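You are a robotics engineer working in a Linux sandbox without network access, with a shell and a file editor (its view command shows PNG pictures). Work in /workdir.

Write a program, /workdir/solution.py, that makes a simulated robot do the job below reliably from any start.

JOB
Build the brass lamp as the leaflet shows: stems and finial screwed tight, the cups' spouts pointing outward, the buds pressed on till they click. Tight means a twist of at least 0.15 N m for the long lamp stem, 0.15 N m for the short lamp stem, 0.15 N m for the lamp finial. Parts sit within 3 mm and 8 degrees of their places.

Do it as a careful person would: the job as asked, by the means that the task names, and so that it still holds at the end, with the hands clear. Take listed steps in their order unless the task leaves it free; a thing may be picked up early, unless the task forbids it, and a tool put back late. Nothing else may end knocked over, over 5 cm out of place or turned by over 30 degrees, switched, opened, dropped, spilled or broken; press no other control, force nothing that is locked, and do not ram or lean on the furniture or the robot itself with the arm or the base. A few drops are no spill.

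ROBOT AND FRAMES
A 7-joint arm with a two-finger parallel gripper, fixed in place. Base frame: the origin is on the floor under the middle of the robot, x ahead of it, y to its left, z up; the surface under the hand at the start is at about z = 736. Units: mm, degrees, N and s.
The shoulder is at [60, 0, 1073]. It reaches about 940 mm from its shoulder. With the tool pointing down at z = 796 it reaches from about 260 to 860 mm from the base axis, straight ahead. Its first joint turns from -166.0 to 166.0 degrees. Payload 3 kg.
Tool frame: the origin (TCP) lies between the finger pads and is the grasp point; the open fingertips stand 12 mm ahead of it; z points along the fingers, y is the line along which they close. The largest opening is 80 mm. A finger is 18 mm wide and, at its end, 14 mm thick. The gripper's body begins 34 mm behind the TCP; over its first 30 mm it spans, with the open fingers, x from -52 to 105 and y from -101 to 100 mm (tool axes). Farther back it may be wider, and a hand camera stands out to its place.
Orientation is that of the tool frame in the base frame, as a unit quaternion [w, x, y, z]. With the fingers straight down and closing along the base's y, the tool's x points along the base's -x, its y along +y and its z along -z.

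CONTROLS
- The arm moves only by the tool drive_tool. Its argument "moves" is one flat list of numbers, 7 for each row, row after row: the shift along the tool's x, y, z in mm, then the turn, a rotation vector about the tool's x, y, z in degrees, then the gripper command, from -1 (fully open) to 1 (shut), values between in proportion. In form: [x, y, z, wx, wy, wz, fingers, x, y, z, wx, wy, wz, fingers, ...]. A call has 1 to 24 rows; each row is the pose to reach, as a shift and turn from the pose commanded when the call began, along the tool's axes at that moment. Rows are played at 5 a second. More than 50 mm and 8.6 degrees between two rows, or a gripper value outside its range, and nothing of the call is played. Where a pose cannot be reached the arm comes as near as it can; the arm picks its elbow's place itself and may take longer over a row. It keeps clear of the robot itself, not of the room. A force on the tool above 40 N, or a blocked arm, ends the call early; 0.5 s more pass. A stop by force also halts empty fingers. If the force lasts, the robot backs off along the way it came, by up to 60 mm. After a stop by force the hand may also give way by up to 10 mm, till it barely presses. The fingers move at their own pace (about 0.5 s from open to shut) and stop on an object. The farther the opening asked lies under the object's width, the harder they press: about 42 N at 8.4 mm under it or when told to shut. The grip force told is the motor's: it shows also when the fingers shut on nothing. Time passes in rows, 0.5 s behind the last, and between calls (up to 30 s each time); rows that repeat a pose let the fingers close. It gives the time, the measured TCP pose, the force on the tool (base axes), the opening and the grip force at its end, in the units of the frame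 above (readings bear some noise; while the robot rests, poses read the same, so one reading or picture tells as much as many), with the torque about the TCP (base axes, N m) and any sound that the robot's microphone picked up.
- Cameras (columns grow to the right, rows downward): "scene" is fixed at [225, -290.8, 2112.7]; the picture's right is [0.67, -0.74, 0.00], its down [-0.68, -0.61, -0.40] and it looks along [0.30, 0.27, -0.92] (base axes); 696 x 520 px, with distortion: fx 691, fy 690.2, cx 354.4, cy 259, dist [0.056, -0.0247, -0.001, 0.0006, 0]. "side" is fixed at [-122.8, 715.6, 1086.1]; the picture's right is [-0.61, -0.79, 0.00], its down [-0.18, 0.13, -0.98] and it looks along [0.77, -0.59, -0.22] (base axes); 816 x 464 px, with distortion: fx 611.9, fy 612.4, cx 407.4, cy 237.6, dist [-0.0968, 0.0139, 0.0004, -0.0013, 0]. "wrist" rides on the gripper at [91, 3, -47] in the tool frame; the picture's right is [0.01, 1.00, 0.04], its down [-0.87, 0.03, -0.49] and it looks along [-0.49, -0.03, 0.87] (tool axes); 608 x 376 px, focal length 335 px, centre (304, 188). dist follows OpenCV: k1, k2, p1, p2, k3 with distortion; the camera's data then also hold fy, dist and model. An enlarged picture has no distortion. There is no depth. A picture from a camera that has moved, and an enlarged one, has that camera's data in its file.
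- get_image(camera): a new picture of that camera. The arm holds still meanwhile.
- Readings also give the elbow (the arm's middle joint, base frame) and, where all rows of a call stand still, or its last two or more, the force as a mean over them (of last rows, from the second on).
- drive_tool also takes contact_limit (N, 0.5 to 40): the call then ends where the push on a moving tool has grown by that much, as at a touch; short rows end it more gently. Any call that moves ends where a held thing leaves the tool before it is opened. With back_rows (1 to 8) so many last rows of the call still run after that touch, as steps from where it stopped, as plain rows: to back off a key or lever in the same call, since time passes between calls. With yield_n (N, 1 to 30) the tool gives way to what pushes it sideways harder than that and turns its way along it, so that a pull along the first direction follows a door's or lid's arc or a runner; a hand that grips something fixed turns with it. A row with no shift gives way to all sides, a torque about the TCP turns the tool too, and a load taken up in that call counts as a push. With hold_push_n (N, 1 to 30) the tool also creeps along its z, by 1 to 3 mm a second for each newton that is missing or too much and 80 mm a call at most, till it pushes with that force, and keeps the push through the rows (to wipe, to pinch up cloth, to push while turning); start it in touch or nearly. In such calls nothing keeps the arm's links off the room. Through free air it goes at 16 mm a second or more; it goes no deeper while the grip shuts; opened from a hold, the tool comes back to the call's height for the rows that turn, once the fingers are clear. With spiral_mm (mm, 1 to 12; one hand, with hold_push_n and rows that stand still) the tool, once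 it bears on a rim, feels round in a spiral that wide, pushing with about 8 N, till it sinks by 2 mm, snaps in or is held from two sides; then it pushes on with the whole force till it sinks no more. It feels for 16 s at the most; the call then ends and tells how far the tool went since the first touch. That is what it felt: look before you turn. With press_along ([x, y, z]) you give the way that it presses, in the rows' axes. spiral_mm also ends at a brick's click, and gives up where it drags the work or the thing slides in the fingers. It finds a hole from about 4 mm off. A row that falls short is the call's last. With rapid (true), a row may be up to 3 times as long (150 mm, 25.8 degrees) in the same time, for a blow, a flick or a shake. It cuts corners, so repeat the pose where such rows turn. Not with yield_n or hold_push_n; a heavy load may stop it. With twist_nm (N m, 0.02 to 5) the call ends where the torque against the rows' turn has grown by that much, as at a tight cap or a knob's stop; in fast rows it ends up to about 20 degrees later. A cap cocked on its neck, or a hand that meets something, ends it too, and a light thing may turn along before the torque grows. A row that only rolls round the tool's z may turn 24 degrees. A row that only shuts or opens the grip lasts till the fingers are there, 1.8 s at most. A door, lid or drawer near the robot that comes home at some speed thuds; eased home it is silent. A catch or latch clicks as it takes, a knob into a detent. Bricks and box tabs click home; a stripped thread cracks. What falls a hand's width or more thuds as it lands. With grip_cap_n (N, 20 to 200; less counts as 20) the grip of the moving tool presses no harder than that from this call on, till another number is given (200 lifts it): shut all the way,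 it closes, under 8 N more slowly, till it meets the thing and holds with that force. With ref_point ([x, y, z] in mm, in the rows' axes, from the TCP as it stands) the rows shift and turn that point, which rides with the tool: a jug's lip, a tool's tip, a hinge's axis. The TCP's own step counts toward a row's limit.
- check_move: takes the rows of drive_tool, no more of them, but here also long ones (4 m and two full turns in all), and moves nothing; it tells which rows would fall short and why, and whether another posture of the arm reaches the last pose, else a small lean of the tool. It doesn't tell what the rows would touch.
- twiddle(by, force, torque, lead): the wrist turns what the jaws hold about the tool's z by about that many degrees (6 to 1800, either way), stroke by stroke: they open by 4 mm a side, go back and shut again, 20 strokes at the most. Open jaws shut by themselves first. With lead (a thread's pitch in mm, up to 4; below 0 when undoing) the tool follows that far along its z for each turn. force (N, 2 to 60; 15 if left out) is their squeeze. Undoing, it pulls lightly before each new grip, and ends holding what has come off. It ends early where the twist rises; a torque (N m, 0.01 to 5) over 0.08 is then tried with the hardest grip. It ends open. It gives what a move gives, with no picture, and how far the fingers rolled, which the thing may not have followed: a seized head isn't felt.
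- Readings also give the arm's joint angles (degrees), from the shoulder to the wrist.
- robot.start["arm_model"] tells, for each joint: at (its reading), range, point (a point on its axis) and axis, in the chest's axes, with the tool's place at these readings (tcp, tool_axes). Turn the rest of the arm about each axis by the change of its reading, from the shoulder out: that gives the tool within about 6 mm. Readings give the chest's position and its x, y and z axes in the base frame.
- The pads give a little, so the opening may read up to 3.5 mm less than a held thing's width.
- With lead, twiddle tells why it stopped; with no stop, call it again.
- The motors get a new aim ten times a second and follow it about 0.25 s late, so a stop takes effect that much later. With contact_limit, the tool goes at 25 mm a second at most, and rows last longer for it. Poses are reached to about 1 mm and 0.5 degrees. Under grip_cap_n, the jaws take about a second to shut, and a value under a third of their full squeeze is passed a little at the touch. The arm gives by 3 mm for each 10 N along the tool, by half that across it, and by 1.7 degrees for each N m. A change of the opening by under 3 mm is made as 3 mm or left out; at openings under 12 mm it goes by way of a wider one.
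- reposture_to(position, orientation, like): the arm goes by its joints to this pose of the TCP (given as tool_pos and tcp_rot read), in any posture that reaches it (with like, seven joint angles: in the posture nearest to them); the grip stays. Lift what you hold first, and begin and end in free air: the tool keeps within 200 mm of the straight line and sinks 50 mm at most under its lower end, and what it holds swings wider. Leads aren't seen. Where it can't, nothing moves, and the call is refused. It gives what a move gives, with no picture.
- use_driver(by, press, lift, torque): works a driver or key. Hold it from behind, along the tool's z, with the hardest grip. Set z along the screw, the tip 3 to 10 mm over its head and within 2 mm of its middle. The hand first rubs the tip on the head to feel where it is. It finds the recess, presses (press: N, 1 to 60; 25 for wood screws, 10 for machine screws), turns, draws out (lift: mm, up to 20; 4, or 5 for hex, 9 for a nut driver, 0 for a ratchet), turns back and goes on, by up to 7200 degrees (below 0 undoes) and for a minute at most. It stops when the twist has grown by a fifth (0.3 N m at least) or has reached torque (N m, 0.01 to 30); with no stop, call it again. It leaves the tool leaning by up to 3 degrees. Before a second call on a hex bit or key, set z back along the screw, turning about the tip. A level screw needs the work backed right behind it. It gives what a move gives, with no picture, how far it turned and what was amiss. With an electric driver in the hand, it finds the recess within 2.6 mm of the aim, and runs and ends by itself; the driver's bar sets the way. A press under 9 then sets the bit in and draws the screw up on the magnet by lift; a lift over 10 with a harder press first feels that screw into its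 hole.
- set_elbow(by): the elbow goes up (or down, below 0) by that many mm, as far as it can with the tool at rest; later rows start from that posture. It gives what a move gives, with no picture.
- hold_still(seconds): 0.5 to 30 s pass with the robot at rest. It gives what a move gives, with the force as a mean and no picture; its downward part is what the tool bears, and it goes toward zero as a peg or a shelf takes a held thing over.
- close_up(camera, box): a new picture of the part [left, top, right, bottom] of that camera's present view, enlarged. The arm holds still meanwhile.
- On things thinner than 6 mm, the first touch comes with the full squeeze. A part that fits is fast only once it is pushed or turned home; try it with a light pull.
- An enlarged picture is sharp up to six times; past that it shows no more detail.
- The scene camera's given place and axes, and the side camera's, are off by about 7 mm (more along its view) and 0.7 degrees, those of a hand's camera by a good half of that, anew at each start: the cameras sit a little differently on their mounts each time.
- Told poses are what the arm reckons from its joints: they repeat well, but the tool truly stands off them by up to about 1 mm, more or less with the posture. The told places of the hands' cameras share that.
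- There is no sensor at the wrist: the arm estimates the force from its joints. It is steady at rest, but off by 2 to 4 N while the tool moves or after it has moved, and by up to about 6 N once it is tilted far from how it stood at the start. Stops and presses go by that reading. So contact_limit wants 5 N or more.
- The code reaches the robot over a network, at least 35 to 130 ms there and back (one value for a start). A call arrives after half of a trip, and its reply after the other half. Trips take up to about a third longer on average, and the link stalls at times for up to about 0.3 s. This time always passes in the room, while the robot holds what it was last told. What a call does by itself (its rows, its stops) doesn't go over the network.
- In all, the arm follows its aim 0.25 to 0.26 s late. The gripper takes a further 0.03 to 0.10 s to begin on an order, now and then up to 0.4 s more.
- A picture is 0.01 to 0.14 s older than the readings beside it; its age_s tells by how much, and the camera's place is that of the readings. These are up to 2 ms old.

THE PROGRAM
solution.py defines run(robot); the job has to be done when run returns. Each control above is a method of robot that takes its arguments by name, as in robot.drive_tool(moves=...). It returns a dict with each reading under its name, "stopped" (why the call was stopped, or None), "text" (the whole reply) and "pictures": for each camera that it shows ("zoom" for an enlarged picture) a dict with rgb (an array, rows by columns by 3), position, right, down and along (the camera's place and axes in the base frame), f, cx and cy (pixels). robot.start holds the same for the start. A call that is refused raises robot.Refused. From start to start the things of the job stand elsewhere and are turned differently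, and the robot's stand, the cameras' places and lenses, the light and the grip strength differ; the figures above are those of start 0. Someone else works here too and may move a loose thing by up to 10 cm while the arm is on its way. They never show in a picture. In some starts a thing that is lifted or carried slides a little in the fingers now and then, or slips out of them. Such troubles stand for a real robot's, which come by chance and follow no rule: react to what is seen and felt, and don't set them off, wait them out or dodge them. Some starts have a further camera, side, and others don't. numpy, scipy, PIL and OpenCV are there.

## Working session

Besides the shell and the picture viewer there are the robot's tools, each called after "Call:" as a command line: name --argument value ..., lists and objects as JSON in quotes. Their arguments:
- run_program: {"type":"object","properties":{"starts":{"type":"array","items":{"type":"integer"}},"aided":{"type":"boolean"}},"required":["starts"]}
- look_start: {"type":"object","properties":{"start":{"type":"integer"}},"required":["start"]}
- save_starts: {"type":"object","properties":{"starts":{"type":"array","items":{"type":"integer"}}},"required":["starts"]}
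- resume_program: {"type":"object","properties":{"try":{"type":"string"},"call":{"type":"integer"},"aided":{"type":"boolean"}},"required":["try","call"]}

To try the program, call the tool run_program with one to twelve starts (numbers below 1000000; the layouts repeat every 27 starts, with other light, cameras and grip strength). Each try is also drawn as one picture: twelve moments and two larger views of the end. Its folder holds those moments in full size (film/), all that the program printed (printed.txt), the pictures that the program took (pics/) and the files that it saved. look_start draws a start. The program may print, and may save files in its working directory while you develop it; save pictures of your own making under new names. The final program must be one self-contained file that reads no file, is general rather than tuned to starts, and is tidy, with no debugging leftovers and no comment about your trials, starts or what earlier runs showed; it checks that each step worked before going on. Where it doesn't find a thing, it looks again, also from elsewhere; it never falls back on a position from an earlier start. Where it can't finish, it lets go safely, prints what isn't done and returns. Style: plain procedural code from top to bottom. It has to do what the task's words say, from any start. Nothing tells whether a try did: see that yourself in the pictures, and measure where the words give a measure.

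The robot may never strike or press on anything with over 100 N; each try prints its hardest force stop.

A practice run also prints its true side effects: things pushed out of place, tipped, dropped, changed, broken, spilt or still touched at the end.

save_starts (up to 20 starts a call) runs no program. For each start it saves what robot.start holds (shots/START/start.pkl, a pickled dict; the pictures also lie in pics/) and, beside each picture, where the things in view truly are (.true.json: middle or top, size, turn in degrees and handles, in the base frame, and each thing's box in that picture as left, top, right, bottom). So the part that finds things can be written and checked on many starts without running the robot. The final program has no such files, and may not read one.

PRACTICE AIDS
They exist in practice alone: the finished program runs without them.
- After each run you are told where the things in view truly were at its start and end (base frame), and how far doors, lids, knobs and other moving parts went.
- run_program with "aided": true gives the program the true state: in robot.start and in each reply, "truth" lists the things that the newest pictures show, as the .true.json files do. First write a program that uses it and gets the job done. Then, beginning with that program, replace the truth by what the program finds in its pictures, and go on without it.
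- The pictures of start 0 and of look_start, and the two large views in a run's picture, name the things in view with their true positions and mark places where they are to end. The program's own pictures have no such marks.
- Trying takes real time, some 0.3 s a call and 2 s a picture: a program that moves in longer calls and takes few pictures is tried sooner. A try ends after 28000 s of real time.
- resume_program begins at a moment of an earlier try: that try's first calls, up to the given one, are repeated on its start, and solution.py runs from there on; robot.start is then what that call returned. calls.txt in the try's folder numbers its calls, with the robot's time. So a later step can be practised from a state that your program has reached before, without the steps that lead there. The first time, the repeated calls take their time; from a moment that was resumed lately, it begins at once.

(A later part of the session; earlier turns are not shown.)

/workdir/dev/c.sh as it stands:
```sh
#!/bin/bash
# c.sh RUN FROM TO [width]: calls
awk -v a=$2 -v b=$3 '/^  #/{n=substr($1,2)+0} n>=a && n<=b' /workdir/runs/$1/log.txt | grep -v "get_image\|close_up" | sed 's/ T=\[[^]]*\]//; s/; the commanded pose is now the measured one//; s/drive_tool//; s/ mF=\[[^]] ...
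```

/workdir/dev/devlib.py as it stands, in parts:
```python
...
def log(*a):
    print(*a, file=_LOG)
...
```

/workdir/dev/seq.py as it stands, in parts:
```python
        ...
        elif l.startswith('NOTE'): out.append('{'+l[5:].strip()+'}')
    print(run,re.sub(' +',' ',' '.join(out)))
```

Call:
run_program --starts '[108,109,110,111,112,113,114,115,116,117,118,119]'

```text
start 108: the program ran to its end; ended at 1020 s after 538 calls; force stops 0; side effects: lamp bud0 is still touched; picture: runs/017_start108/film.png
truly, at the start (base frame, mm): lamp foot middle [646.0, 102.0, 770.0], turned 162.0 degrees; round drip dish middle [790.0, -85.0, 752.0], turned 96.0 degrees; five-armed lamp branch middle [628.0, 423.0, 760.0], turned -18.0 degrees; five-lipped oil bowl middle [803.0, -221.0, 753.0], turned 96.0 degrees; spouted oil cup middle [496.0, -113.0, 744.0], turned 113.0 degrees; spouted oil cup middle [467.0, -192.0, 744.0], turned -87.0 degrees; spouted oil cup middle [538.0, -302.0, 744.0], turned 34.0 degrees; spouted oil cup middle [647.0, -67.0, 752.0], turned -82.0 degrees; spouted oil cup middle [652.0, -237.0, 752.0], turned -28.0 degrees; long lamp stem middle [543.0, 286.0, 760.0], turned -133.0 degrees; short lamp stem middle [599.0, 241.0, 781.0], turned 49.0 degrees; lamp finial middle [775.0, 283.0, 758.0], turned 43.0 degrees; lamp bud middle [672.0, -14.0, 744.0], turned -14.0 degrees; lamp bud middle [717.0, -111.0, 755.0], turned 96.0 degrees; lamp bud middle [862.0, -280.0, 752.0], turned -111.0 degrees; lamp bud middle [735.0, -298.0, 752.0], turned -46.0 degrees
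truly, at the end (base frame, mm): lamp foot middle [645.0, 101.0, 770.0], turned 155.0 degrees; round drip dish middle [645.0, 102.0, 784.0], turned 118.0 degrees; five-armed lamp branch middle [651.0, 104.0, 867.0], turned -74.0 degrees; five-lipped oil bowl middle [803.0, -221.0, 753.0], turned 96.0 degrees; spouted oil cup middle [597.0, 41.0, 870.0], turned -128.0 degrees; spouted oil cup middle [572.0, 130.0, 870.0], turned 159.0 degrees; spouted oil cup middle [648.0, 179.0, 870.0], turned 88.0 degrees; spouted oil cup middle [688.0, 38.0, 870.0], turned -56.0 degrees; spouted oil cup middle [720.0, 123.0, 870.0], turned 17.0 degrees; long lamp stem middle [645.0, 101.0, 837.0], turned 51.0 degrees; short lamp stem middle [645.0, 101.0, 908.0], turned -48.0 degrees; lamp finial middle [775.0, 283.0, 758.0], turned 43.0 degrees; lamp bud middle [227.0, 298.0, 1184.0], turned -179.0 degrees; lamp bud middle [600.0, 46.0, 885.0], turned 166.0 degrees; lamp bud middle [862.0, -280.0, 752.0], turned -111.0 degrees; lamp bud middle [735.0, -298.0, 752.0], turned -46.0 degrees
Trying again: the long stem isn't lying as it was
Trying again: the arm fell short of a pose
Trying again: row 1 steps farther than a row can; nothing moved
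Trying again: row 1 steps farther than a row can; nothing moved
Trying again: row 1 steps farther than a row can; nothing moved
Trying again: row 1 steps farther than a row can; nothing moved
Trying again: row 1 steps farther than a row can; nothing moved
Trying again: row 1 steps farther than a row can; nothing moved
Trying again: row 1 steps farther than a row can; nothing moved
Trying again: row 1 steps farther than a row can; nothing moved
Trying again: the arm fell short of a pose
Trying again: the arm fell short of a pose
Trying again: the arm fell short of a pose
The hand stays where it is: row 1 steps farther than a row can; nothing moved
Not done: a bud isn't mounted; a bud isn't mounted; a bud isn't mounted; a bowl isn't mounted; a finial isn't mounted

start 109: the program ran to its end; ended at 1567 s after 817 calls; force stops 0; side effects: none; picture: runs/017_start109/film.png
truly, at the start (base frame, mm): lamp foot middle [601.0, 64.0, 776.0], turned -68.0 degrees; round drip dish middle [773.0, -84.0, 759.0], turned 106.0 degrees; five-armed lamp branch middle [565.0, 337.0, 766.0], turned 158.0 degrees; five-lipped oil bowl middle [830.0, -277.0, 759.0], turned 108.0 degrees; spouted oil cup middle [538.0, -145.0, 758.0], turned -79.0 degrees; spouted oil cup middle [491.0, -244.0, 750.0], turned 49.0 degrees; spouted oil cup middle [506.0, -347.0, 750.0], turned 74.0 degrees; spouted oil cup middle [620.0, -151.0, 758.0], turned -100.0 degrees; spouted oil cup middle [709.0, -374.0, 750.0], turned -9.0 degrees; long lamp stem middle [507.0, 188.0, 766.0], turned 90.0 degrees; short lamp stem middle [607.0, 235.0, 787.0], turned 114.0 degrees; lamp finial middle [764.0, 82.0, 757.0], turned 55.0 degrees; lamp bud middle [690.0, -278.0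, 759.0], turned -23.0 degrees; lamp bud middle [585.0, -38.0, 751.0], turned 26.0 degrees; lamp bud middle [720.0, -171.0, 762.0], turned 106.0 degrees; lamp bud middle [733.0, -219.0, 762.0], turned 106.0 degrees
truly, at the end (base frame, mm): lamp foot middle [596.0, 61.0, 776.0], turned -73.0 degrees; round drip dish middle [596.0, 62.0, 791.0], turned 67.0 degrees; five-armed lamp branch middle [590.0, 65.0, 873.0], turned 59.0 degrees; five-lipped oil bowl middle [597.0, 61.0, 931.0], turned -16.0 degrees; spouted oil cup middle [530.0, 101.0, 876.0], turned 149.0 degrees; spouted oil cup middle [673.0, 68.0, 876.0], turned 5.0 degrees; spouted oil cup middle [627.0, -10.0, 876.0], turned -66.0 degrees; spouted oil cup middle [538.0, 10.0, 876.0], turned -139.0 degrees; spouted oil cup middle [613.0, 136.0, 876.0], turned 77.0 degrees; long lamp stem middle [596.0, 61.0, 844.0], turned 91.0 degrees; short lamp stem middle [596.0, 61.0, 914.0], turned -11.0 degrees; lamp finial middle [596.0, 61.0, 967.0], turned -108.0 degrees; lamp bud middle [611.0, 131.0, 891.0], turned -92.0 degrees; lamp bud middle [624.0, -5.0, 891.0], turned -60.0 degrees; lamp bud middle [534.0, 98.0, 891.0], turned 37.0 degrees; lamp bud middle [542.0, 13.0, 891.0], turned 54.0 degrees
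Trying again: the long stem isn't lying as it was
The lamp is built.

start 110: the program ran to its end; ended at 2347 s after 1512 calls; force stops 0; side effects: none; picture: runs/017_start110/film.png
truly, at the start (base frame, mm): lamp foot middle [653.0, 24.0, 779.0], turned 102.0 degrees; round drip dish middle [809.0, -163.0, 762.0], turned 97.0 degrees; five-armed lamp branch middle [623.0, 377.0, 769.0], turned -89.0 degrees; five-lipped oil bowl middle [880.0, -327.0, 762.0], turned -147.0 degrees; spouted oil cup middle [575.0, -161.0, 761.0], turned 105.0 degrees; spouted oil cup middle [512.0, -334.0, 753.0], turned 115.0 degrees; spouted oil cup middle [608.0, -370.0, 761.0], turned 105.0 degrees; spouted oil cup middle [667.0, -147.0, 761.0], turned 89.0 degrees; spouted oil cup middle [689.0, -313.0, 761.0], turned 55.0 degrees; long lamp stem middle [553.0, 112.0, 761.0], turned 126.0 degrees; short lamp stem middle [629.0, 172.0, 767.0], turned 100.0 degrees; lamp finial middle [754.0, 268.0, 768.0], turned -167.0 degrees; lamp bud middle [620.0, -69.0, 754.0], turned 160.0 degrees; lamp bud middle [810.0, -364.0, 762.0], turned 78.0 degrees; lamp bud middle [785.0, -317.0, 762.0], turned 67.0 degrees; lamp bud middle [723.0, -375.0, 762.0], turned -77.0 degrees
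truly, at the end (base frame, mm): lamp foot middle [653.0, 23.0, 779.0], turned 101.0 degrees; round drip dish middle [654.0, 24.0, 794.0], turned 60.0 degrees; five-armed lamp branch middle [656.0, 17.0, 876.0], turned -158.0 degrees; five-lipped oil bowl middle [880.0, -327.0, 762.0], turned -147.0 degrees; spouted oil cup middle [682.0, -50.0, 879.0], turned -68.0 degrees; spouted oil cup middle [587.0, 65.0, 879.0], turned 148.0 degrees; spouted oil cup middle [593.0, -26.0, 879.0], turned -141.0 degrees; spouted oil cup middle [672.0, 99.0, 879.0], turned 76.0 degrees; spouted oil cup middle [731.0, 28.0, 879.0], turned 3.0 degrees; long lamp stem middle [653.0, 23.0, 847.0], turned 174.0 degrees; short lamp stem middle [653.0, 23.0, 917.0], turned 173.0 degrees; lamp finial middle [754.0, 268.0, 768.0], turned -167.0 degrees; lamp bud middle [592.0, 61.0, 894.0], turned -12.0 degrees; lamp bud middle [680.0, -44.0, 894.0], turned -88.0 degrees; lamp bud middle [598.0, -23.0, 894.0], turned 30.0 degrees; lamp bud middle [671.0, 93.0, 894.0], turned 72.0 degrees
Trying again: the views of the bud disagree
Trying again: the views of the bud disagree
Trying again: the views of the bud disagree
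Trying again: the views of the bud disagree
Trying again: the views of the bud disagree
Trying again: the views of the bud disagree
Trying again: the views of the bud disagree
Trying again: the views of the bud disagree
Trying again: the views of the bud disagree
Trying again: the views of the bud disagree
Trying again: the views of the bud disagree
Trying again: the views of the bud disagree
Trying again: the views of the bud disagree
Not done: a bud isn't mounted; a bowl isn't mounted; a finial isn't mounted

start 111: the program ran to its end; ended at 2435 s after 1376 calls; force stops 0; side effects: none; picture: runs/017_start111/film.png
truly, at the start (base frame, mm): lamp foot middle [418.0, 464.0, 765.0], turned 33.0 degrees; round drip dish middle [683.0, 507.0, 747.0], turned 142.0 degrees; five-armed lamp branch middle [157.0, 785.0, 754.0], turned 165.0 degrees; five-lipped oil bowl middle [790.0, 424.0, 748.0], turned 142.0 degrees; spouted oil cup middle [579.0, 315.0, 747.0], turned -145.0 degrees; spouted oil cup middle [802.0, 239.0, 739.0], turned 39.0 degrees; spouted oil cup middle [538.0, 222.0, 739.0], turned 106.0 degrees; spouted oil cup middle [584.0, 390.0, 747.0], turned -122.0 degrees; spouted oil cup middle [706.0, 129.0, 739.0], turned -55.0 degrees; long lamp stem middle [373.0, 566.0, 747.0], turned -27.0 degrees; short lamp stem middle [254.0, 677.0, 752.0], turned 54.0 degrees; lamp finial middle [351.0, 731.0, 753.0], turned 133.0 degrees; lamp bud middle [612.0, 468.0, 750.0], turned 142.0 degrees; lamp bud middle [651.0, 437.0, 750.0], turned 142.0 degrees; lamp bud middle [691.0, 406.0, 750.0], turned 142.0 degrees; lamp bud middle [803.0, 289.0, 739.0], turned -59.0 degrees
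truly, at the end (base frame, mm): lamp foot middle [417.0, 460.0, 765.0], turned -6.0 degrees; round drip dish middle [418.0, 460.0, 779.0], turned 7.0 degrees; five-armed lamp branch middle [411.0, 457.0, 861.0], turned 115.0 degrees; five-lipped oil bowl middle [523.0, 239.0, 740.0], turned 143.0 degrees; spouted oil cup middle [426.0, 383.0, 865.0], turned -84.0 degrees; spouted oil cup middle [455.0, 527.0, 865.0], turned 60.0 degrees; spouted oil cup middle [493.0, 444.0, 865.0], turned -12.0 degrees; spouted oil cup middle [347.0, 427.0, 865.0], turned -155.0 degrees; spouted oil cup middle [364.0, 517.0, 865.0], turned 132.0 degrees; long lamp stem middle [417.0, 460.0, 832.0], turned -76.0 degrees; short lamp stem middle [417.0, 460.0, 903.0], turned -44.0 degrees; lamp finial middle [351.0, 731.0, 753.0], turned 133.0 degrees; lamp bud middle [368.0, 512.0, 879.0], turned 88.0 degrees; lamp bud middle [352.0, 429.0, 879.0], turned 123.0 degrees; lamp bud middle [426.0, 388.0, 879.0], turned -143.0 degrees; lamp bud middle [488.0, 445.0, 879.0], turned 123.0 degrees
Trying again: the bud left the fingers
Trying again: the fingers missed the cup
Trying again: the bud left the fingers
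Trying again: the bud isn't lying as it was
Trying again: the bud isn't lying as it was
Trying again: the bud isn't lying as it was
Trying again: the views of the bud disagree
Trying again: the bud isn't lying as it was
Trying again: the bud isn't lying as it was
Trying again: the bud isn't lying as it was
Trying again: the hand can't get at the bud
Trying again: the bud isn't lying as it was
Trying again: the bud isn't lying as it was
Trying again: the bud isn't lying as it was
Trying again: the hand can't get at the bud
Trying again: the hand can't get at the bud
Trying again: the bud isn't lying as it was
Trying again: the hand can't get at the bud
Trying again: the bud isn't lying as it was
Not done: a bud isn't mounted; a bowl isn't mounted; a finial isn't mounted; a short stem may not be fast

start 112: the program ran to its end; ended at 1691 s after 864 calls; force stops 0; side effects: none; picture: runs/017_start112/film.png
truly, at the start (base frame, mm): lamp foot middle [469.0, 503.0, 780.0], turned 127.0 degrees; round drip dish middle [710.0, 451.0, 763.0], turned 131.0 degrees; five-armed lamp branch middle [304.0, 794.0, 770.0], turned 72.0 degrees; five-lipped oil bowl middle [822.0, 326.0, 763.0], turned -5.0 degrees; spouted oil cup middle [445.0, 250.0, 754.0], turned 126.0 degrees; spouted oil cup middle [565.0, 174.0, 754.0], turned -76.0 degrees; spouted oil cup middle [781.0, 159.0, 754.0], turned -19.0 degrees; spouted oil cup middle [587.0, 297.0, 762.0], turned -21.0 degrees; spouted oil cup middle [656.0, 237.0, 762.0], turned -30.0 degrees; long lamp stem middle [293.0, 587.0, 770.0], turned 43.0 degrees; short lamp stem middle [328.0, 655.0, 791.0], turned 88.0 degrees; lamp finial middle [524.0, 615.0, 761.0], turned 175.0 degrees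; lamp bud middle [633.0, 426.0, 766.0], turned 131.0 degrees; lamp bud middle [511.0, 372.0, 763.0], turned 80.0 degrees; lamp bud middle [645.0, 352.0, 763.0], turned 49.0 degrees; lamp bud middle [756.0, 256.0, 763.0], turned -111.0 degrees
truly, at the end (base frame, mm): lamp foot middle [467.0, 501.0, 780.0], turned 117.0 degrees; round drip dish middle [467.0, 502.0, 795.0], turned 110.0 degrees; five-armed lamp branch middle [473.0, 499.0, 877.0], turned -104.0 degrees; five-lipped oil bowl middle [466.0, 501.0, 935.0], turned -109.0 degrees; spouted oil cup middle [416.0, 559.0, 880.0], turned 131.0 degrees; spouted oil cup middle [506.0, 567.0, 880.0], turned 59.0 degrees; spouted oil cup middle [541.0, 483.0, 880.0], turned -13.0 degrees; spouted oil cup middle [472.0, 424.0, 880.0], turned -85.0 degrees; spouted oil cup middle [394.0, 472.0, 880.0], turned -157.0 degrees; long lamp stem middle [467.0, 501.0, 848.0], turned -44.0 degrees; short lamp stem middle [467.0, 501.0, 918.0], turned -42.0 degrees; lamp finial middle [467.0, 501.0, 971.0], turned 135.0 degrees; lamp bud middle [399.0, 473.0, 895.0], turned 25.0 degrees; lamp bud middle [471.0, 429.0, 895.0], turned -79.0 degrees; lamp bud middle [536.0, 484.0, 895.0], turned -174.0 degrees; lamp bud middle [504.0, 562.0, 895.0], turned 39.0 degrees
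Trying again: the fingers missed the finial
Trying again: the long stem left the fingers
The lamp is built.

start 113: the program ran to its end; ended at 1996 s after 1125 calls; force stops 0; side effects: none; picture: runs/017_start113/film.png
truly, at the start (base frame, mm): lamp foot middle [624.0, 160.0, 770.0], turned 103.0 degrees; round drip dish middle [792.0, -3.0, 753.0], turned 103.0 degrees; five-armed lamp branch middle [557.0, 480.0, 760.0], turned 10.0 degrees; five-lipped oil bowl middle [823.0, -135.0, 753.0], turned 103.0 degrees; spouted oil cup middle [619.0, -18.0, 752.0], turned 66.0 degrees; spouted oil cup middle [637.0, -137.0, 752.0], turned 142.0 degrees; spouted oil cup middle [432.0, -183.0, 744.0], turned 80.0 degrees; spouted oil cup middle [427.0, -85.0, 744.0], turned 20.0 degrees; spouted oil cup middle [697.0, -283.0, 744.0], turned 30.0 degrees; long lamp stem middle [565.0, 290.0, 760.0], turned 92.0 degrees; short lamp stem middle [608.0, 362.0, 758.0], turned 120.0 degrees; lamp finial middle [674.0, 327.0, 759.0], turned 160.0 degrees; lamp bud middle [637.0, 34.0, 753.0], turned 14.0 degrees; lamp bud middle [658.0, 78.0, 745.0], turned -64.0 degrees; lamp bud middle [757.0, -222.0, 753.0], turned 0.0 degrees; lamp bud middle [685.0, -56.0, 753.0], turned -147.0 degrees
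truly, at the end (base frame, mm): lamp foot middle [622.0, 160.0, 770.0], turned 103.0 degrees; round drip dish middle [623.0, 160.0, 785.0], turned 56.0 degrees; five-armed lamp branch middle [628.0, 162.0, 867.0], turned -66.0 degrees; five-lipped oil bowl middle [623.0, 159.0, 925.0], turned -1.0 degrees; spouted oil cup middle [614.0, 236.0, 870.0], turned 96.0 degrees; spouted oil cup middle [547.0, 176.0, 870.0], turned 168.0 degrees; spouted oil cup middle [583.0, 93.0, 870.0], turned -121.0 degrees; spouted oil cup middle [693.0, 191.0, 870.0], turned 23.0 degrees; spouted oil cup middle [674.0, 102.0, 870.0], turned -49.0 degrees; long lamp stem middle [622.0, 160.0, 838.0], turned -137.0 degrees; short lamp stem middle [622.0, 160.0, 908.0], turned 87.0 degrees; lamp finial middle [622.0, 160.0, 961.0], turned 91.0 degrees; lamp bud middle [585.0, 98.0, 885.0], turned -136.0 degrees; lamp bud middle [552.0, 175.0, 885.0], turned 42.0 degrees; lamp bud middle [615.0, 231.0, 885.0], turned -34.0 degrees; lamp bud middle [688.0, 188.0, 885.0], turned 38.0 degrees
Trying again: the bud isn't lying as it was
Trying again: the fingers missed the bud
The lamp is built.

start 114: the program ran to its end; ended at 1925 s after 1009 calls; force stops 0; side effects: none; picture: runs/017_start114/film.png
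truly, at the start (base frame, mm): lamp foot middle [567.0, 356.0, 766.0], turned 133.0 degrees; round drip dish middle [790.0, 253.0, 748.0], turned 125.0 degrees; five-armed lamp branch middle [502.0, 612.0, 755.0], turned -138.0 degrees; five-lipped oil bowl middle [923.0, 129.0, 749.0], turned 23.0 degrees; spouted oil cup middle [500.0, 67.0, 740.0], turned -118.0 degrees; spouted oil cup middle [690.0, 113.0, 748.0], turned -116.0 degrees; spouted oil cup middle [537.0, -21.0, 740.0], turned 97.0 degrees; spouted oil cup middle [666.0, 208.0, 748.0], turned 133.0 degrees; spouted oil cup middle [769.0, -56.0, 740.0], turned 36.0 degrees; long lamp stem middle [390.0, 498.0, 756.0], turned 163.0 degrees; short lamp stem middle [505.0, 484.0, 753.0], turned -143.0 degrees; lamp finial middle [695.0, 459.0, 746.0], turned -47.0 degrees; lamp bud middle [584.0, 188.0, 748.0], turned -157.0 degrees; lamp bud middle [794.0, 101.0, 748.0], turned -119.0 degrees; lamp bud middle [663.0, 247.0, 748.0], turned 60.0 degrees; lamp bud middle [879.0, 46.0, 740.0], turned -45.0 degrees
truly, at the end (base frame, mm): lamp foot middle [399.0, 349.0, 770.0], turned 85.0 degrees; round drip dish middle [399.0, 348.0, 784.0], turned 92.0 degrees; five-armed lamp branch middle [403.0, 336.0, 866.0], turned -168.0 degrees; five-lipped oil bowl middle [923.0, 129.0, 749.0], turned 23.0 degrees; spouted oil cup middle [411.0, 273.0, 865.0], turned 171.0 degrees; spouted oil cup middle [334.0, 304.0, 869.0], turned -157.0 degrees; spouted oil cup middle [344.0, 394.0, 874.0], turned 140.0 degrees; spouted oil cup middle [474.0, 330.0, 867.0], turned -76.0 degrees; spouted oil cup middle [430.0, 414.0, 870.0], turned 96.0 degrees; long lamp stem middle [400.0, 345.0, 837.0], turned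 -85.0 degrees; short lamp stem middle [402.0, 340.0, 908.0], turned 119.0 degrees; lamp finial middle [235.0, 571.0, 746.0], turned -47.0 degrees; lamp bud middle [577.0, 51.0, 743.0], turned -75.0 degrees; lamp bud middle [794.0, 101.0, 748.0], turned -119.0 degrees; lamp bud middle [403.0, 176.0, 740.0], turned 18.0 degrees; lamp bud middle [879.0, 46.0, 740.0], turned -45.0 degrees
Trying again: the long stem isn't lying as it was
Trying again: the cup left the fingers
Trying again: row 1 steps farther than a row can; nothing moved
Trying again: row 1 steps farther than a row can; nothing moved
Trying again: row 1 steps farther than a row can; nothing moved
Trying again: row 1 steps farther than a row can; nothing moved
Trying again: row 1 steps farther than a row can; nothing moved
Trying again: the lamp doesn't stand as it did
Trying again: the lamp doesn't stand as it did
Trying again: the lamp doesn't stand as it did
Trying again: the lamp doesn't stand as it did
Trying again: the lamp doesn't stand as it did
Trying again: the lamp doesn't stand as it did
Trying again: the lamp doesn't stand as it did
Not done: a bud isn't mounted; a bud isn't mounted; a bud isn't mounted; a bud isn't mounted; a bud isn't mounted; a bowl isn't mounted; a finial isn't mounted; a cup is turned amiss; a cup is turned amiss; a cup is turned amiss

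start 115: the program ran to its end; ended at 2254 s after 1120 calls; force stops 0; side effects: none; picture: runs/017_start115/film.png
truly, at the start (base frame, mm): lamp foot middle [595.0, 57.0, 770.0], turned 8.0 degrees; round drip dish middle [800.0, -107.0, 753.0], turned 97.0 degrees; five-armed lamp branch middle [602.0, 449.0, 760.0], turned 89.0 degrees; five-lipped oil bowl middle [870.0, -299.0, 753.0], turned 21.0 degrees; spouted oil cup middle [548.0, -134.0, 749.0], turned -72.0 degrees; spouted oil cup middle [570.0, -367.0, 744.0], turned 31.0 degrees; spouted oil cup middle [570.0, -253.0, 752.0], turned -155.0 degrees; spouted oil cup middle [667.0, -130.0, 752.0], turned -106.0 degrees; spouted oil cup middle [669.0, -382.0, 744.0], turned -126.0 degrees; long lamp stem middle [528.0, 196.0, 760.0], turned 174.0 degrees; short lamp stem middle [635.0, 251.0, 781.0], turned 101.0 degrees; lamp finial middle [674.0, 219.0, 759.0], turned -22.0 degrees; lamp bud middle [722.0, -85.0, 756.0], turned 97.0 degrees; lamp bud middle [608.0, -65.0, 753.0], turned 84.0 degrees; lamp bud middle [531.0, -84.0, 745.0], turned -77.0 degrees; lamp bud middle [740.0, -234.0, 756.0], turned 97.0 degrees
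truly, at the end (base frame, mm): lamp foot middle [584.0, 53.0, 770.0], turned -124.0 degrees; round drip dish middle [584.0, 54.0, 785.0], turned -27.0 degrees; five-armed lamp branch middle [579.0, 48.0, 867.0], turned 141.0 degrees; five-lipped oil bowl middle [584.0, 53.0, 925.0], turned -80.0 degrees; spouted oil cup middle [658.0, 73.0, 870.0], turned 15.0 degrees; spouted oil cup middle [588.0, 130.0, 870.0], turned 86.0 degrees; spouted oil cup middle [535.0, -7.0, 870.0], turned -129.0 degrees; spouted oil cup middle [511.0, 81.0, 870.0], turned 158.0 degrees; spouted oil cup middle [625.0, -12.0, 870.0], turned -57.0 degrees; long lamp stem middle [584.0, 53.0, 838.0], turned -124.0 degrees; short lamp stem middle [584.0, 53.0, 908.0], turned -11.0 degrees; lamp finial middle [584.0, 53.0, 961.0], turned -145.0 degrees; lamp bud middle [538.0, -3.0, 885.0], turned 165.0 degrees; lamp bud middle [588.0, 125.0, 885.0], turned 78.0 degrees; lamp bud middle [622.0, -8.0, 885.0], turned -161.0 degrees; lamp bud middle [517.0, 79.0, 885.0], turned -3.0 degrees
Trying again: the dish left the fingers
Trying again: the views of the long stem disagree
Trying again: the branch left the fingers
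Trying again: the views of the cup disagree
Trying again: the views of the cup disagree
Trying again: the bowl left the fingers
Not done: a long stem may not be fast

start 116: the program ran to its end; ended at 1545 s after 763 calls; force stops 0; side effects: none; picture: runs/017_start116/film.png
truly, at the start (base frame, mm): lamp foot middle [596.0, 335.0, 770.0], turned -150.0 degrees; round drip dish middle [783.0, 213.0, 752.0], turned 120.0 degrees; five-armed lamp branch middle [458.0, 659.0, 759.0], turned 37.0 degrees; five-lipped oil bowl middle [852.0, 96.0, 753.0], turned 120.0 degrees; spouted oil cup middle [698.0, 109.0, 752.0], turned -40.0 degrees; spouted oil cup middle [789.0, -76.0, 744.0], turned 112.0 degrees; spouted oil cup middle [467.0, -48.0, 744.0], turned -141.0 degrees; spouted oil cup middle [539.0, 41.0, 744.0], turned 150.0 degrees; spouted oil cup middle [639.0, -146.0, 744.0], turned -137.0 degrees; long lamp stem middle [411.0, 415.0, 760.0], turned 81.0 degrees; short lamp stem middle [463.0, 486.0, 757.0], turned -76.0 degrees; lamp finial middle [561.0, 566.0, 758.0], turned -21.0 degrees; lamp bud middle [901.0, 44.0, 752.0], turned -64.0 degrees; lamp bud middle [728.0, 160.0, 755.0], turned 120.0 degrees; lamp bud middle [627.0, 185.0, 752.0], turned -139.0 degrees; lamp bud middle [593.0, 129.0, 752.0], turned 78.0 degrees
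truly, at the end (base frame, mm): lamp foot middle [596.0, 335.0, 770.0], turned -150.0 degrees; round drip dish middle [597.0, 335.0, 784.0], turned 79.0 degrees; five-armed lamp branch middle [603.0, 339.0, 866.0], turned -53.0 degrees; five-lipped oil bowl middle [597.0, 335.0, 925.0], turned 14.0 degrees; spouted oil cup middle [520.0, 334.0, 870.0], turned -179.0 degrees; spouted oil cup middle [573.0, 408.0, 870.0], turned 108.0 degrees; spouted oil cup middle [659.0, 381.0, 870.0], turned 36.0 degrees; spouted oil cup middle [575.0, 261.0, 870.0], turned -107.0 degrees; spouted oil cup middle [660.0, 290.0, 870.0], turned -35.0 degrees; long lamp stem middle [596.0, 335.0, 837.0], turned -149.0 degrees; short lamp stem middle [596.0, 335.0, 908.0], turned -94.0 degrees; lamp finial middle [596.0, 335.0, 960.0], turned -136.0 degrees; lamp bud middle [655.0, 378.0, 884.0], turned 55.0 degrees; lamp bud middle [525.0, 334.0, 884.0], turned -2.0 degrees; lamp bud middle [576.0, 266.0, 884.0], turned -20.0 degrees; lamp bud middle [574.0, 403.0, 884.0], turned 129.0 degrees
The lamp is built.

start 117: the program ran to its end; ended at 1648 s after 935 calls; force stops 0; side effects: none; picture: runs/017_start117/film.png
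truly, at the start (base frame, mm): lamp foot middle [494.0, 315.0, 763.0], turned -90.0 degrees; round drip dish middle [765.0, 297.0, 746.0], turned 126.0 degrees; five-armed lamp branch middle [412.0, 693.0, 753.0], turned -98.0 degrees; five-lipped oil bowl middle [917.0, 161.0, 746.0], turned 167.0 degrees; spouted oil cup middle [655.0, 159.0, 745.0], turned 118.0 degrees; spouted oil cup middle [712.0, 62.0, 745.0], turned -144.0 degrees; spouted oil cup middle [695.0, -19.0, 743.0], turned -6.0 degrees; spouted oil cup middle [558.0, 173.0, 745.0], turned 86.0 degrees; spouted oil cup middle [782.0, 4.0, 737.0], turned -4.0 degrees; long lamp stem middle [437.0, 440.0, 745.0], turned 94.0 degrees; short lamp stem middle [427.0, 541.0, 751.0], turned -19.0 degrees; lamp finial middle [574.0, 645.0, 752.0], turned 171.0 degrees; lamp bud middle [633.0, 260.0, 746.0], turned 153.0 degrees; lamp bud middle [837.0, 133.0, 746.0], turned 94.0 degrees; lamp bud middle [744.0, 197.0, 749.0], turned 126.0 degrees; lamp bud middle [781.0, 115.0, 746.0], turned 133.0 degrees
truly, at the end (base frame, mm): lamp foot middle [494.0, 315.0, 763.0], turned -92.0 degrees; round drip dish middle [493.0, 314.0, 778.0], turned 174.0 degrees; five-armed lamp branch middle [492.0, 308.0, 860.0], turned 169.0 degrees; five-lipped oil bowl middle [917.0, 161.0, 746.0], turned 167.0 degrees; spouted oil cup middle [480.0, 238.0, 863.0], turned -100.0 degrees; spouted oil cup middle [417.0, 304.0, 863.0], turned -172.0 degrees; spouted oil cup middle [695.0, -19.0, 743.0], turned -6.0 degrees; spouted oil cup middle [460.0, 384.0, 863.0], turned 115.0 degrees; spouted oil cup middle [562.0, 278.0, 863.0], turned -28.0 degrees; long lamp stem middle [494.0, 315.0, 831.0], turned -174.0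 degrees; short lamp stem middle [494.0, 315.0, 901.0], turned -82.0 degrees; lamp finial middle [574.0, 645.0, 752.0], turned 171.0 degrees; lamp bud middle [564.0, 31.0, 738.0], turned 113.0 degrees; lamp bud middle [837.0, 133.0, 746.0], turned 94.0 degrees; lamp bud middle [744.0, 197.0, 749.0], turned 126.0 degrees; lamp bud middle [781.0, 115.0, 746.0], turned 133.0 degrees
Trying again: the dish left the fingers
Trying again: the hand can't get at the cup
Trying again: the hand can't get at the cup
Trying again: the hand can't get at the cup
Trying again: the hand can't get at the cup
Trying again: the hand can't get at the cup
Trying again: the hand can't get at the cup
Trying again: the hand can't get at the cup
Trying again: the hand can't get at the cup
Trying again: the hand can't get at the cup
Trying again: the hand can't get at the cup
Trying again: the hand can't get at the cup
Trying again: the hand can't get at the cup
Not done: a cup isn't mounted; a bud isn't mounted; a bud isn't mounted; a bud isn't mounted; a bud isn't mounted; a bud isn't mounted; a bowl isn't mounted; a finial isn't mounted

start 118: the program ran to its end; ended at 1655 s after 842 calls; force stops 0; side effects: none; picture: runs/017_start118/film.png
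truly, at the start (base frame, mm): lamp foot middle [690.0, -19.0, 765.0], turned 88.0 degrees; round drip dish middle [754.0, -214.0, 748.0], turned 87.0 degrees; five-armed lamp branch middle [713.0, 318.0, 755.0], turned 2.0 degrees; five-lipped oil bowl middle [786.0, -429.0, 747.0], turned -82.0 degrees; spouted oil cup middle [489.0, -253.0, 739.0], turned -31.0 degrees; spouted oil cup middle [608.0, -385.0, 747.0], turned 54.0 degrees; spouted oil cup middle [571.0, -463.0, 739.0], turned -27.0 degrees; spouted oil cup middle [604.0, -194.0, 747.0], turned -52.0 degrees; spouted oil cup middle [336.0, -278.0, 739.0], turned -137.0 degrees; long lamp stem middle [545.0, 154.0, 755.0], turned 72.0 degrees; short lamp stem middle [622.0, 142.0, 776.0], turned 174.0 degrees; lamp finial middle [772.0, 113.0, 754.0], turned 27.0 degrees; lamp bud middle [711.0, -345.0, 747.0], turned 122.0 degrees; lamp bud middle [639.0, -266.0, 747.0], turned 47.0 degrees; lamp bud middle [546.0, -172.0, 747.0], turned 92.0 degrees; lamp bud middle [544.0, -136.0, 747.0], turned 114.0 degrees
truly, at the end (base frame, mm): lamp foot middle [690.0, -19.0, 765.0], turned 87.0 degrees; round drip dish middle [691.0, -19.0, 780.0], turned 46.0 degrees; five-armed lamp branch middle [692.0, -13.0, 862.0], turned -18.0 degrees; five-lipped oil bowl middle [690.0, -19.0, 920.0], turned -168.0 degrees; spouted oil cup middle [715.0, 54.0, 865.0], turned 72.0 degrees; spouted oil cup middle [713.0, -93.0, 865.0], turned -72.0 degrees; spouted oil cup middle [767.0, -20.0, 865.0], turned 0.0 degrees; spouted oil cup middle [628.0, -64.0, 865.0], turned -144.0 degrees; spouted oil cup middle [628.0, 26.0, 865.0], turned 144.0 degrees; long lamp stem middle [690.0, -19.0, 833.0], turned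 -37.0 degrees; short lamp stem middle [690.0, -19.0, 903.0], turned 72.0 degrees; lamp finial middle [690.0, -19.0, 955.0], turned -105.0 degrees; lamp bud middle [713.0, 49.0, 880.0], turned 61.0 degrees; lamp bud middle [712.0, -88.0, 880.0], turned -88.0 degrees; lamp bud middle [632.0, 23.0, 880.0], turned -158.0 degrees; lamp bud middle [762.0, -20.0, 880.0], turned 20.0 degrees
Trying again: the branch left the fingers
The lamp is built.

start 119: the program ran to its end; ended at 1722 s after 869 calls; force stops 0; side effects: none; picture: runs/017_start119/film.png
truly, at the start (base frame, mm): lamp foot middle [494.0, 427.0, 773.0], turned 127.0 degrees; round drip dish middle [715.0, 347.0, 756.0], turned 127.0 degrees; five-armed lamp branch middle [333.0, 759.0, 763.0], turned 148.0 degrees; five-lipped oil bowl middle [797.0, 239.0, 756.0], turned 127.0 degrees; spouted oil cup middle [582.0, 176.0, 755.0], turned 23.0 degrees; spouted oil cup middle [675.0, 189.0, 755.0], turned -31.0 degrees; spouted oil cup middle [566.0, 28.0, 747.0], turned 76.0 degrees; spouted oil cup middle [584.0, 279.0, 755.0], turned -103.0 degrees; spouted oil cup middle [759.0, 49.0, 747.0], turned -106.0 degrees; long lamp stem middle [273.0, 478.0, 755.0], turned 132.0 degrees; short lamp stem middle [432.0, 527.0, 759.0], turned -122.0 degrees; lamp finial middle [576.0, 521.0, 754.0], turned 87.0 degrees; lamp bud middle [742.0, 139.0, 756.0], turned -43.0 degrees; lamp bud middle [760.0, 186.0, 756.0], turned -166.0 degrees; lamp bud middle [817.0, 178.0, 756.0], turned -43.0 degrees; lamp bud middle [900.0, 176.0, 748.0], turned 41.0 degrees
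truly, at the end (base frame, mm): lamp foot middle [490.0, 429.0, 773.0], turned 125.0 degrees; round drip dish middle [490.0, 430.0, 788.0], turned 132.0 degrees; five-armed lamp branch middle [493.0, 435.0, 870.0], turned -33.0 degrees; five-lipped oil bowl middle [490.0, 429.0, 928.0], turned 35.0 degrees; spouted oil cup middle [565.0, 409.0, 873.0], turned -17.0 degrees; spouted oil cup middle [417.0, 401.0, 873.0], turned -159.0 degrees; spouted oil cup middle [532.0, 494.0, 873.0], turned 56.0 degrees; spouted oil cup middle [441.0, 489.0, 873.0], turned 130.0 degrees; spouted oil cup middle [494.0, 352.0, 873.0], turned -86.0 degrees; long lamp stem middle [490.0, 429.0, 841.0], turned -155.0 degrees; short lamp stem middle [490.0, 429.0, 911.0], turned 127.0 degrees; lamp finial middle [490.0, 429.0, 964.0], turned 97.0 degrees; lamp bud middle [422.0, 403.0, 888.0], turned -144.0 degrees; lamp bud middle [559.0, 411.0, 888.0], turned -1.0 degrees; lamp bud middle [494.0, 357.0, 888.0], turned 112.0 degrees; lamp bud middle [528.0, 489.0, 888.0], turned 93.0 degrees
The lamp is built.
```

```bash
cd /workdir; python3 - <<'E'
t=open('/workdir/dev/seq.py').read()
t=t.replace("""    print(run,re.sub(' +',' ',' '.join(out)))""","""    s=re.sub(' +',' ',' '.join(out)); s=re.sub(r' t-?[01]\\.\\d(?= |$)','',s); s=re.sub(r'ON-?[01]\\.\\d','ON',s); s=s.replace(' down |',' |').replace(' the ',' ').replace("isn't lying as it was","gone").replace("hand can't get at","no grasp")
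    print(run,s)""")
open('/workdir/dev/seq.py','w').write(t)
E
python3 dev/seq.py 017_start1{08,14} | cut -c1-1700; dev/c.sh 017_start108 500 538 215 | grep -v "^HOLD\|^LAMP" | head -24
```

```text
017_start108 | 70 dish ON | 97 bud/90 r2 | 123 short | 151 cup down <<177 long stem gone >> | 225 long/90 r1 L32 | 251 long ON5.2 scr1454 scr1649 scr1650 | 283 branch L20 ON | 310 short ON5.4 scr1445 scr1446 | 339 cup ON | 360 cup ON | 381 cup ON | 402 cup ON | 427 cup ON | 454 bud ON | 476 bud ON | 502 bud/90 r1 L32 <<509 arm fell short of a pose >> <<511 row 1 steps farther than a row can; nothing move>> <<512 row 1 steps farther than a row can; nothing move>> <<513 row 1 steps farther than a row can; nothing move>> <<514 row 1 steps farther than a row can; nothing move>> <<515 row 1 steps farther than a row can; nothing move>> <<516 row 1 steps farther than a row can; nothing move>> <<517 row 1 steps farther than a row can; nothing move>> <<518 row 1 steps farther than a row can; nothing move>> <<521 arm fell short of a pose >> <<524 arm fell short of a pose >> <<527 arm fell short of a pose >>
017_start114 | 68 dish ON | 95 short/92 r2 L10 | 119 bud/90 r2 | 145 finial/89 r2 | 169 bud/90 r1 L48 down <<193 long stem gone >> | 240 long/91 r1 L49 | 266 long ON4.7 scr1454 scr1737 scr1739 | 296 branch ON | 323 short/92 r1 L46 | 353 short ON4.2 scr1440 scr1462 scr1484 scr1507 scr1508 | 385 cup ON | 406 cup ON | 428 cup ON | 449 cup ON | 473 cup <<477 cup left fingers >> | 526 cup ON-4.3 t-175.3 <<560 row 1 steps farther than a row can; nothing move>> t-175.4 <<599 row 1 steps farther than a row can; nothing move>> t-175.7 <<638 row 1 steps farther than a row can; nothing move>> t-179.9 <<675 row 1 steps farther than a row can; nothing move>> t-179.1 <<712 row 1 steps farther than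 a row can; nothing move>> t179.8 <<760 lamp doesn't stand as it did >> t-79.3 t-64.3 t-63.2 t-67.3 t-42.9 <<813 lamp doesn't stand as it did >> t-100.9 t-77.8 t-26.3 t-169.5 t-59.0 <<868 lamp doesn't stand as it did >> t-3.1 t-102.1 t-49.1 t-86.4 t-179.5 <<934 lamp doesn't stand as it did >> t2.3 t-7.0 t31.7 t-110.3 t-72.0 <<958 lamp doesn't stand as it did >> t2.3 t-7.0 t31.6 t-110.5 t-71.9 <<979 lamp doesn't stand as it did >> t-7.1 t31.8 t-110.6 t-72.1 <<1000 lamp doesn't stand as it did >>
  #501  n=3 to=[8.0,0.3,62.9,-0.1,-0.0,-0.1,-0.5] -> t=985.3 p=[409.2,385.0,807.9] F=[-0.2,0.0,1.0] op=59.8 gf=0.1 q=[-94,-32,147,146,0,-22,33]
PICK bud [446.87 403.44 744.97] tilt 90 score 0.95 {'p': array([437.1 , 398.4 , 755.92]), 'width': 14.8, 'regrasps': 1, 'cost': 105.17404484208946, 'jaws': 26.8} 32.00000354339713
  #503  n=2 to=[1.2,-0.6,10.3,0.1,0.0,0.1,0.3] -> t=986.6 p=[414.0,385.7,798.4] F=[1.3,0.4,2.9] op=26.7 gf=0.0 q=[-96,-34,148,145,-1,-23,34]
  #504  contact_limit=7 n=10 to=[0.1,0.2,50.0,0.1,0.0,0.1,0.3] -> t=989.2 p=[437.0,398.9,756.3] F=[1.4,1.0,0.9] op=26.7 gf=0.0 q=[-102,-43,152,137,-3,-24,37]
  #505  n=2 to=[0.0,0.0,0.0,0.0,0.0,0.0,1.0] -> t=990.4 p=[437.0,398.9,756.0] F=[1.5,1.2,1.0] op=13.4 gf=31.7 q=[-102,-43,152,137,-3,-24,37]
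  #506  n=7 to=[-7.8,-0.2,-122.6,-0.0,0.0,-0.1,1.0] -> t=992.4 p=[385.5,371.8,864.1] F=[1.8,1.3,1.1] op=13.4 gf=32.1 q=[-77,-21,132,153,4,-16,29]
  #507  n=16 to=[-6.6,-40.0,50.9,0.7,69.7,-13.6,1.0] -> t=996.7 p=[382.3,441.1,833.4] F=[0.4,0.4,1.5] op=13.4 gf=31.9 q=[-96,-38,134,121,-92,-32,119] out of reach,approached as far as the arm can=row 5 (row 5: joint
  #508 set_elbow by=300 -> t=997.6 p=[382.5,441.0,833.8] F=[0.6,-0.1,2.0] op=13.4 gf=31.8 q=[-96,-38,134,121,-92,-32,119] out of reach,approached as far as the arm can=row 1
  #509  n=9 to=[4.0,-101.9,-17.0,14.6,59.2,-3.6,1.0] -> t=998.4 p=[382.6,439.6,832.6] F=[-0.1,0.9,2.0] op=13.4 gf=31.4 q=[-97,-38,134,122,-92,-32,118] out of reach,approached as far as the arm can=row 1 (row 1: join
MISHAP the arm fell short of a pose ['set_down', 'travel']
  #510  contact_limit=7 n=15 to=[-24.1,16.1,-63.7,0.0,0.0,0.0,1.0] -> t=999.9 p=[381.8,438.3,845.4] F=[0.6,0.0,1.4] op=13.4 gf=31.9 q=[-95,-37,132,122,-93,-33,119] out of reach,approached as far as the arm can=row 4
  #511  n=24 to=[500.9,159.0,-581.4,-32.8,-43.5,-108.4,1.0] -> t=1003.2 p=[138.8,352.0,1096.2] F=[0.7,-0.9,2.3] op=13.4 gf=32.4 q=[19,-61,36,160,-108,-32,118] out of reach,approached as far as the arm can=row 10 (ro
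   REFUSED  {'n': 24, 'to': [218.8, -471.8, -181.0, 52.1, 53.7, 91.2, 1.0]} row 1 steps farther than a row can; nothing moved
MISHAP row 1 steps farther than a row can; nothing moved ['recover', 'relocate_lamp', 'go_and_look', 'travel', 'play', 'call', 'call', '_answer']
  #512  n=24 to=[32.9,-499.8,-94.0,52.5,18.0,69.0,1.0] -> t=1004.4 p=[145.7,345.8,1100.7] F=[-0.6,0.2,2.9] op=13.4 gf=31.5 q=[19,-62,35,161,-109,-32,118] out of reach,approached as far as the arm can=row 1 (row 1: j
   REFUSED  {'n': 7, 'to': [89.5, -388.4, 47.5, 27.3, 50.7, 70.5, 1.0]} row 1 steps farther than a row can; nothing moved
MISHAP row 1 steps farther than a row can; nothing moved ['recover', 'relocate_lamp', 'go_and_look', 'travel', 'play', 'call', 'call', '_answer']
  #513  n=24 to=[42.3,-447.2,-13.1,42.0,31.9,67.4,1.0] -> t=1005.3 p=[151.4,341.2,1106.9] F=[0.0,0.9,4.0] op=13.4 gf=32.5 q=[19,-64,34,161,-110,-32,118] out of reach,approached as far as the arm can=row 1 (row 1: jo
   REFUSED  {'n': 5, 'to': [92.4, -379.1, 59.4, 26.7, 52.1, 69.5, 1.0]} row 1 steps farther than a row can; nothing moved
MISHAP row 1 steps farther than a row can; nothing moved ['recover', 'relocate_lamp', 'go_and_look', 'travel', 'play', 'call', 'call', '_answer']
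  #514  n=24 to=[41.1,-436.5,2.8,41.2,33.1,66.0,1.0] -> t=1006.3 p=[158.8,336.3,1114.4] F=[-0.1,-0.1,4.5] op=13.4 gf=31.9 q=[17,-66,34,161,-111,-32,119] out of reach,approached as far as the arm can=row 1 (row 1: jo
   REFUSED  {'n': 5, 'to': [100.8, -365.3, 76.8, 25.3, 54.5, 68.6, 1.0]} row 1 steps farther than a row can; nothing moved
MISHAP row 1 steps farther than a row can; nothing moved ['recover', 'relocate_lamp', 'go_and_look', 'travel', 'play', 'call', 'call', '_answer']
  #515  n=24 to=[65.9,-405.5,44.3,35.1,41.8,66.2,1.0] -> t=1007.3 p=[166.4,331.7,1121.6] F=[-0.3,-0.2,3.0] op=13.4 gf=32.2 q=[16,-68,33,161,-111,-32,118] out of reach,approached as far as the arm can=row 1 (row 1: j
```

```bash
cd /workdir; cat > dev/q.py <<'E'
import sys,re
for l in open(f'/workdir/runs/{sys.argv[1]}/log.txt'):
    if l.startswith('  #') and ' q=' in l and 'get_image' not in l and 'close_up' not in l:
        n=int(l.split()[0][1:])
        if int(sys.argv[2])<=n<=int(sys.argv[3]):
            p=eval(re.search(r' p=(\S+)',l)[1]); m=re.search(r' n=(\d+)',l)
            print(n,l.split()[1][:5],m and m[1],'r',round(((p[0]-60)**2+p[1]**2)**.5),'z',round(p[2]),re.search(r' q=(\S+)',l)[1],'OUT'*('out of reach' in l))
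E
python3 dev/q.py 017_start108 483 501; python3 - <<'E'
import re,glob,numpy as np
for f in sorted(glob.glob('/workdir/runs/01[57]_*/log.txt')):
    Q=[];N=[];out=[];el=0
    for l in open(f):
        m=re.search(r' q=(\[[^]]*\])',l)
        if m: Q.append(eval(m[1])); N.append(int(l.split()[0][1:]))
        if 'out of reach' in l and l.startswith('  #'): out.append(N[-1])
        el+='set_elbow' in l
    Q=np.array(Q);N=np.array(N); print(f[14:26],'elbow',el,'maxq3',np.abs(Q[:,2]).max(),N[np.abs(Q[:,2])>65][:3],'q5',np.abs(Q[:,4]).max(),'out',out[:8])
E
grep -m2 "out of reach" runs/017_start108/log.txt | cut -c200-600; grep set_elbow -B1 runs/017_start109/log.txt | grep -o " q=[^ ]*" | head -12 | paste - -
```

```text
483 drive 1 r 627 z 976 [-26,21,25,107,-11,54,-43] 
485 drive 4 r 541 z 976 [-24,6,29,126,-4,47,-39] 
487 drive 2 r 541 z 951 [-24,9,29,127,-6,44,-37] 
488 drive 8 r 541 z 913 [-23,13,27,128,-9,39,-35] 
490 drive 3 r 541 z 904 [-22,14,27,128,-10,38,-34] 
491 drive 9 r 541 z 894 [-22,15,26,128,-11,37,-33] 
492 drive 7 r 541 z 892 [-22,16,26,129,-12,37,-33] 
493 drive 2 r 541 z 892 [-22,16,26,129,-11,37,-33] 
494 drive 4 r 541 z 958 [-23,8,28,127,-5,45,-38] 
495 drive 16 r 478 z 866 [-80,-22,122,156,-21,-20,43] 
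496 set_e None r 478 z 866 [-89,-17,135,157,0,-20,24] OUT
497 drive 1 r 477 z 866 [-89,-17,135,157,0,-20,24] 
499 drive 2 r 495 z 866 [-77,-21,133,153,7,-15,26] 
501 drive 3 r 520 z 808 [-94,-32,147,146,0,-22,33] 
015_start100 elbow 12 maxq3 57 [] q5 120 out [32, 56, 117, 150, 253, 262, 274, 283]
015_start101 elbow 16 maxq3 48 [] q5 95 out [32, 95, 107, 118, 126, 138, 149, 157]
015_start102 elbow 36 maxq3 40 [] q5 60 out [30, 34, 46, 50, 54, 333, 357, 374]
015_start103 elbow 8 maxq3 45 [] q5 129 out [30, 213, 346, 360, 468, 479, 616, 1061]
015_start104 elbow 18 maxq3 42 [] q5 102 out [32, 97, 108, 126, 143, 246, 275, 378]
015_start105 elbow 18 maxq3 62 [] q5 100 out [10, 34, 54, 118, 145, 215, 242, 300]
015_start106 elbow 16 maxq3 52 [] q5 104 out [32, 159, 170, 178, 336, 381, 393, 433]
015_start107 elbow 18 maxq3 67 [718] q5 88 out [32, 50, 54, 150, 168, 172, 198, 209]
017_start108 elbow 15 maxq3 152 [495 496 497] q5 114 out [32, 111, 129, 139, 171, 219, 245, 257]
017_start109 elbow 18 maxq3 83 [161 162 163] q5 78 out [2, 6, 24, 46, 50, 135, 153, 163]
017_start110 elbow 42 maxq3 64 [] q5 132 out [2, 6, 36, 123, 328, 341, 501, 509]
017_start111 elbow 19 maxq3 43 [] q5 56 out [32, 52, 236, 292, 296, 311, 431, 482]
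017_start112 elbow 22 maxq3 63 [] q5 127 out [22, 32, 42, 114, 118, 122, 149, 159]
017_start113 elbow 20 maxq3 43 [] q5 105 out [32, 103, 113, 426, 449, 618, 628, 647]
017_start114 elbow 51 maxq3 160 [560 561 562] q5 90 out [32, 254, 329, 339, 347, 456, 514, 534]
017_start115 elbow 19 maxq3 58 [] q5 80 out [10, 34, 48, 52, 240, 257, 289, 307]
017_start116 elbow 13 maxq3 55 [] q5 104 out [2, 34, 113, 131, 141, 159, 204, 243]
017_start117 elbow 16 maxq3 46 [] q5 38 out [8, 12, 36, 233, 260, 395, 418, 597]
017_start118 elbow 10 maxq3 51 [] q5 103 out [6, 34, 105, 134, 398, 518, 528, 688]
017_start119 elbow 10 maxq3 52 [] q5 78 out [32, 131, 173, 219, 366, 393, 532, 677]


 q=[15,-24,-37,152,-25,32,15]	 q=[8,-22,-30,152,-19,31,10]
 q=[15,-21,-26,153,-16,30,9]	 q=[15,-21,-26,153,-16,30,9]
 q=[18,-20,-27,140,-10,61,6]	 q=[18,-20,-27,140,-10,61,6]
 q=[12,9,26,124,-4,76,2]	 q=[12,9,26,124,-4,76,2]
 q=[19,20,28,109,-9,68,5]	 q=[19,20,28,109,-9,68,5]
 q=[-25,54,25,72,6,73,-159]	 q=[-18,52,14,72,15,74,-164]
```

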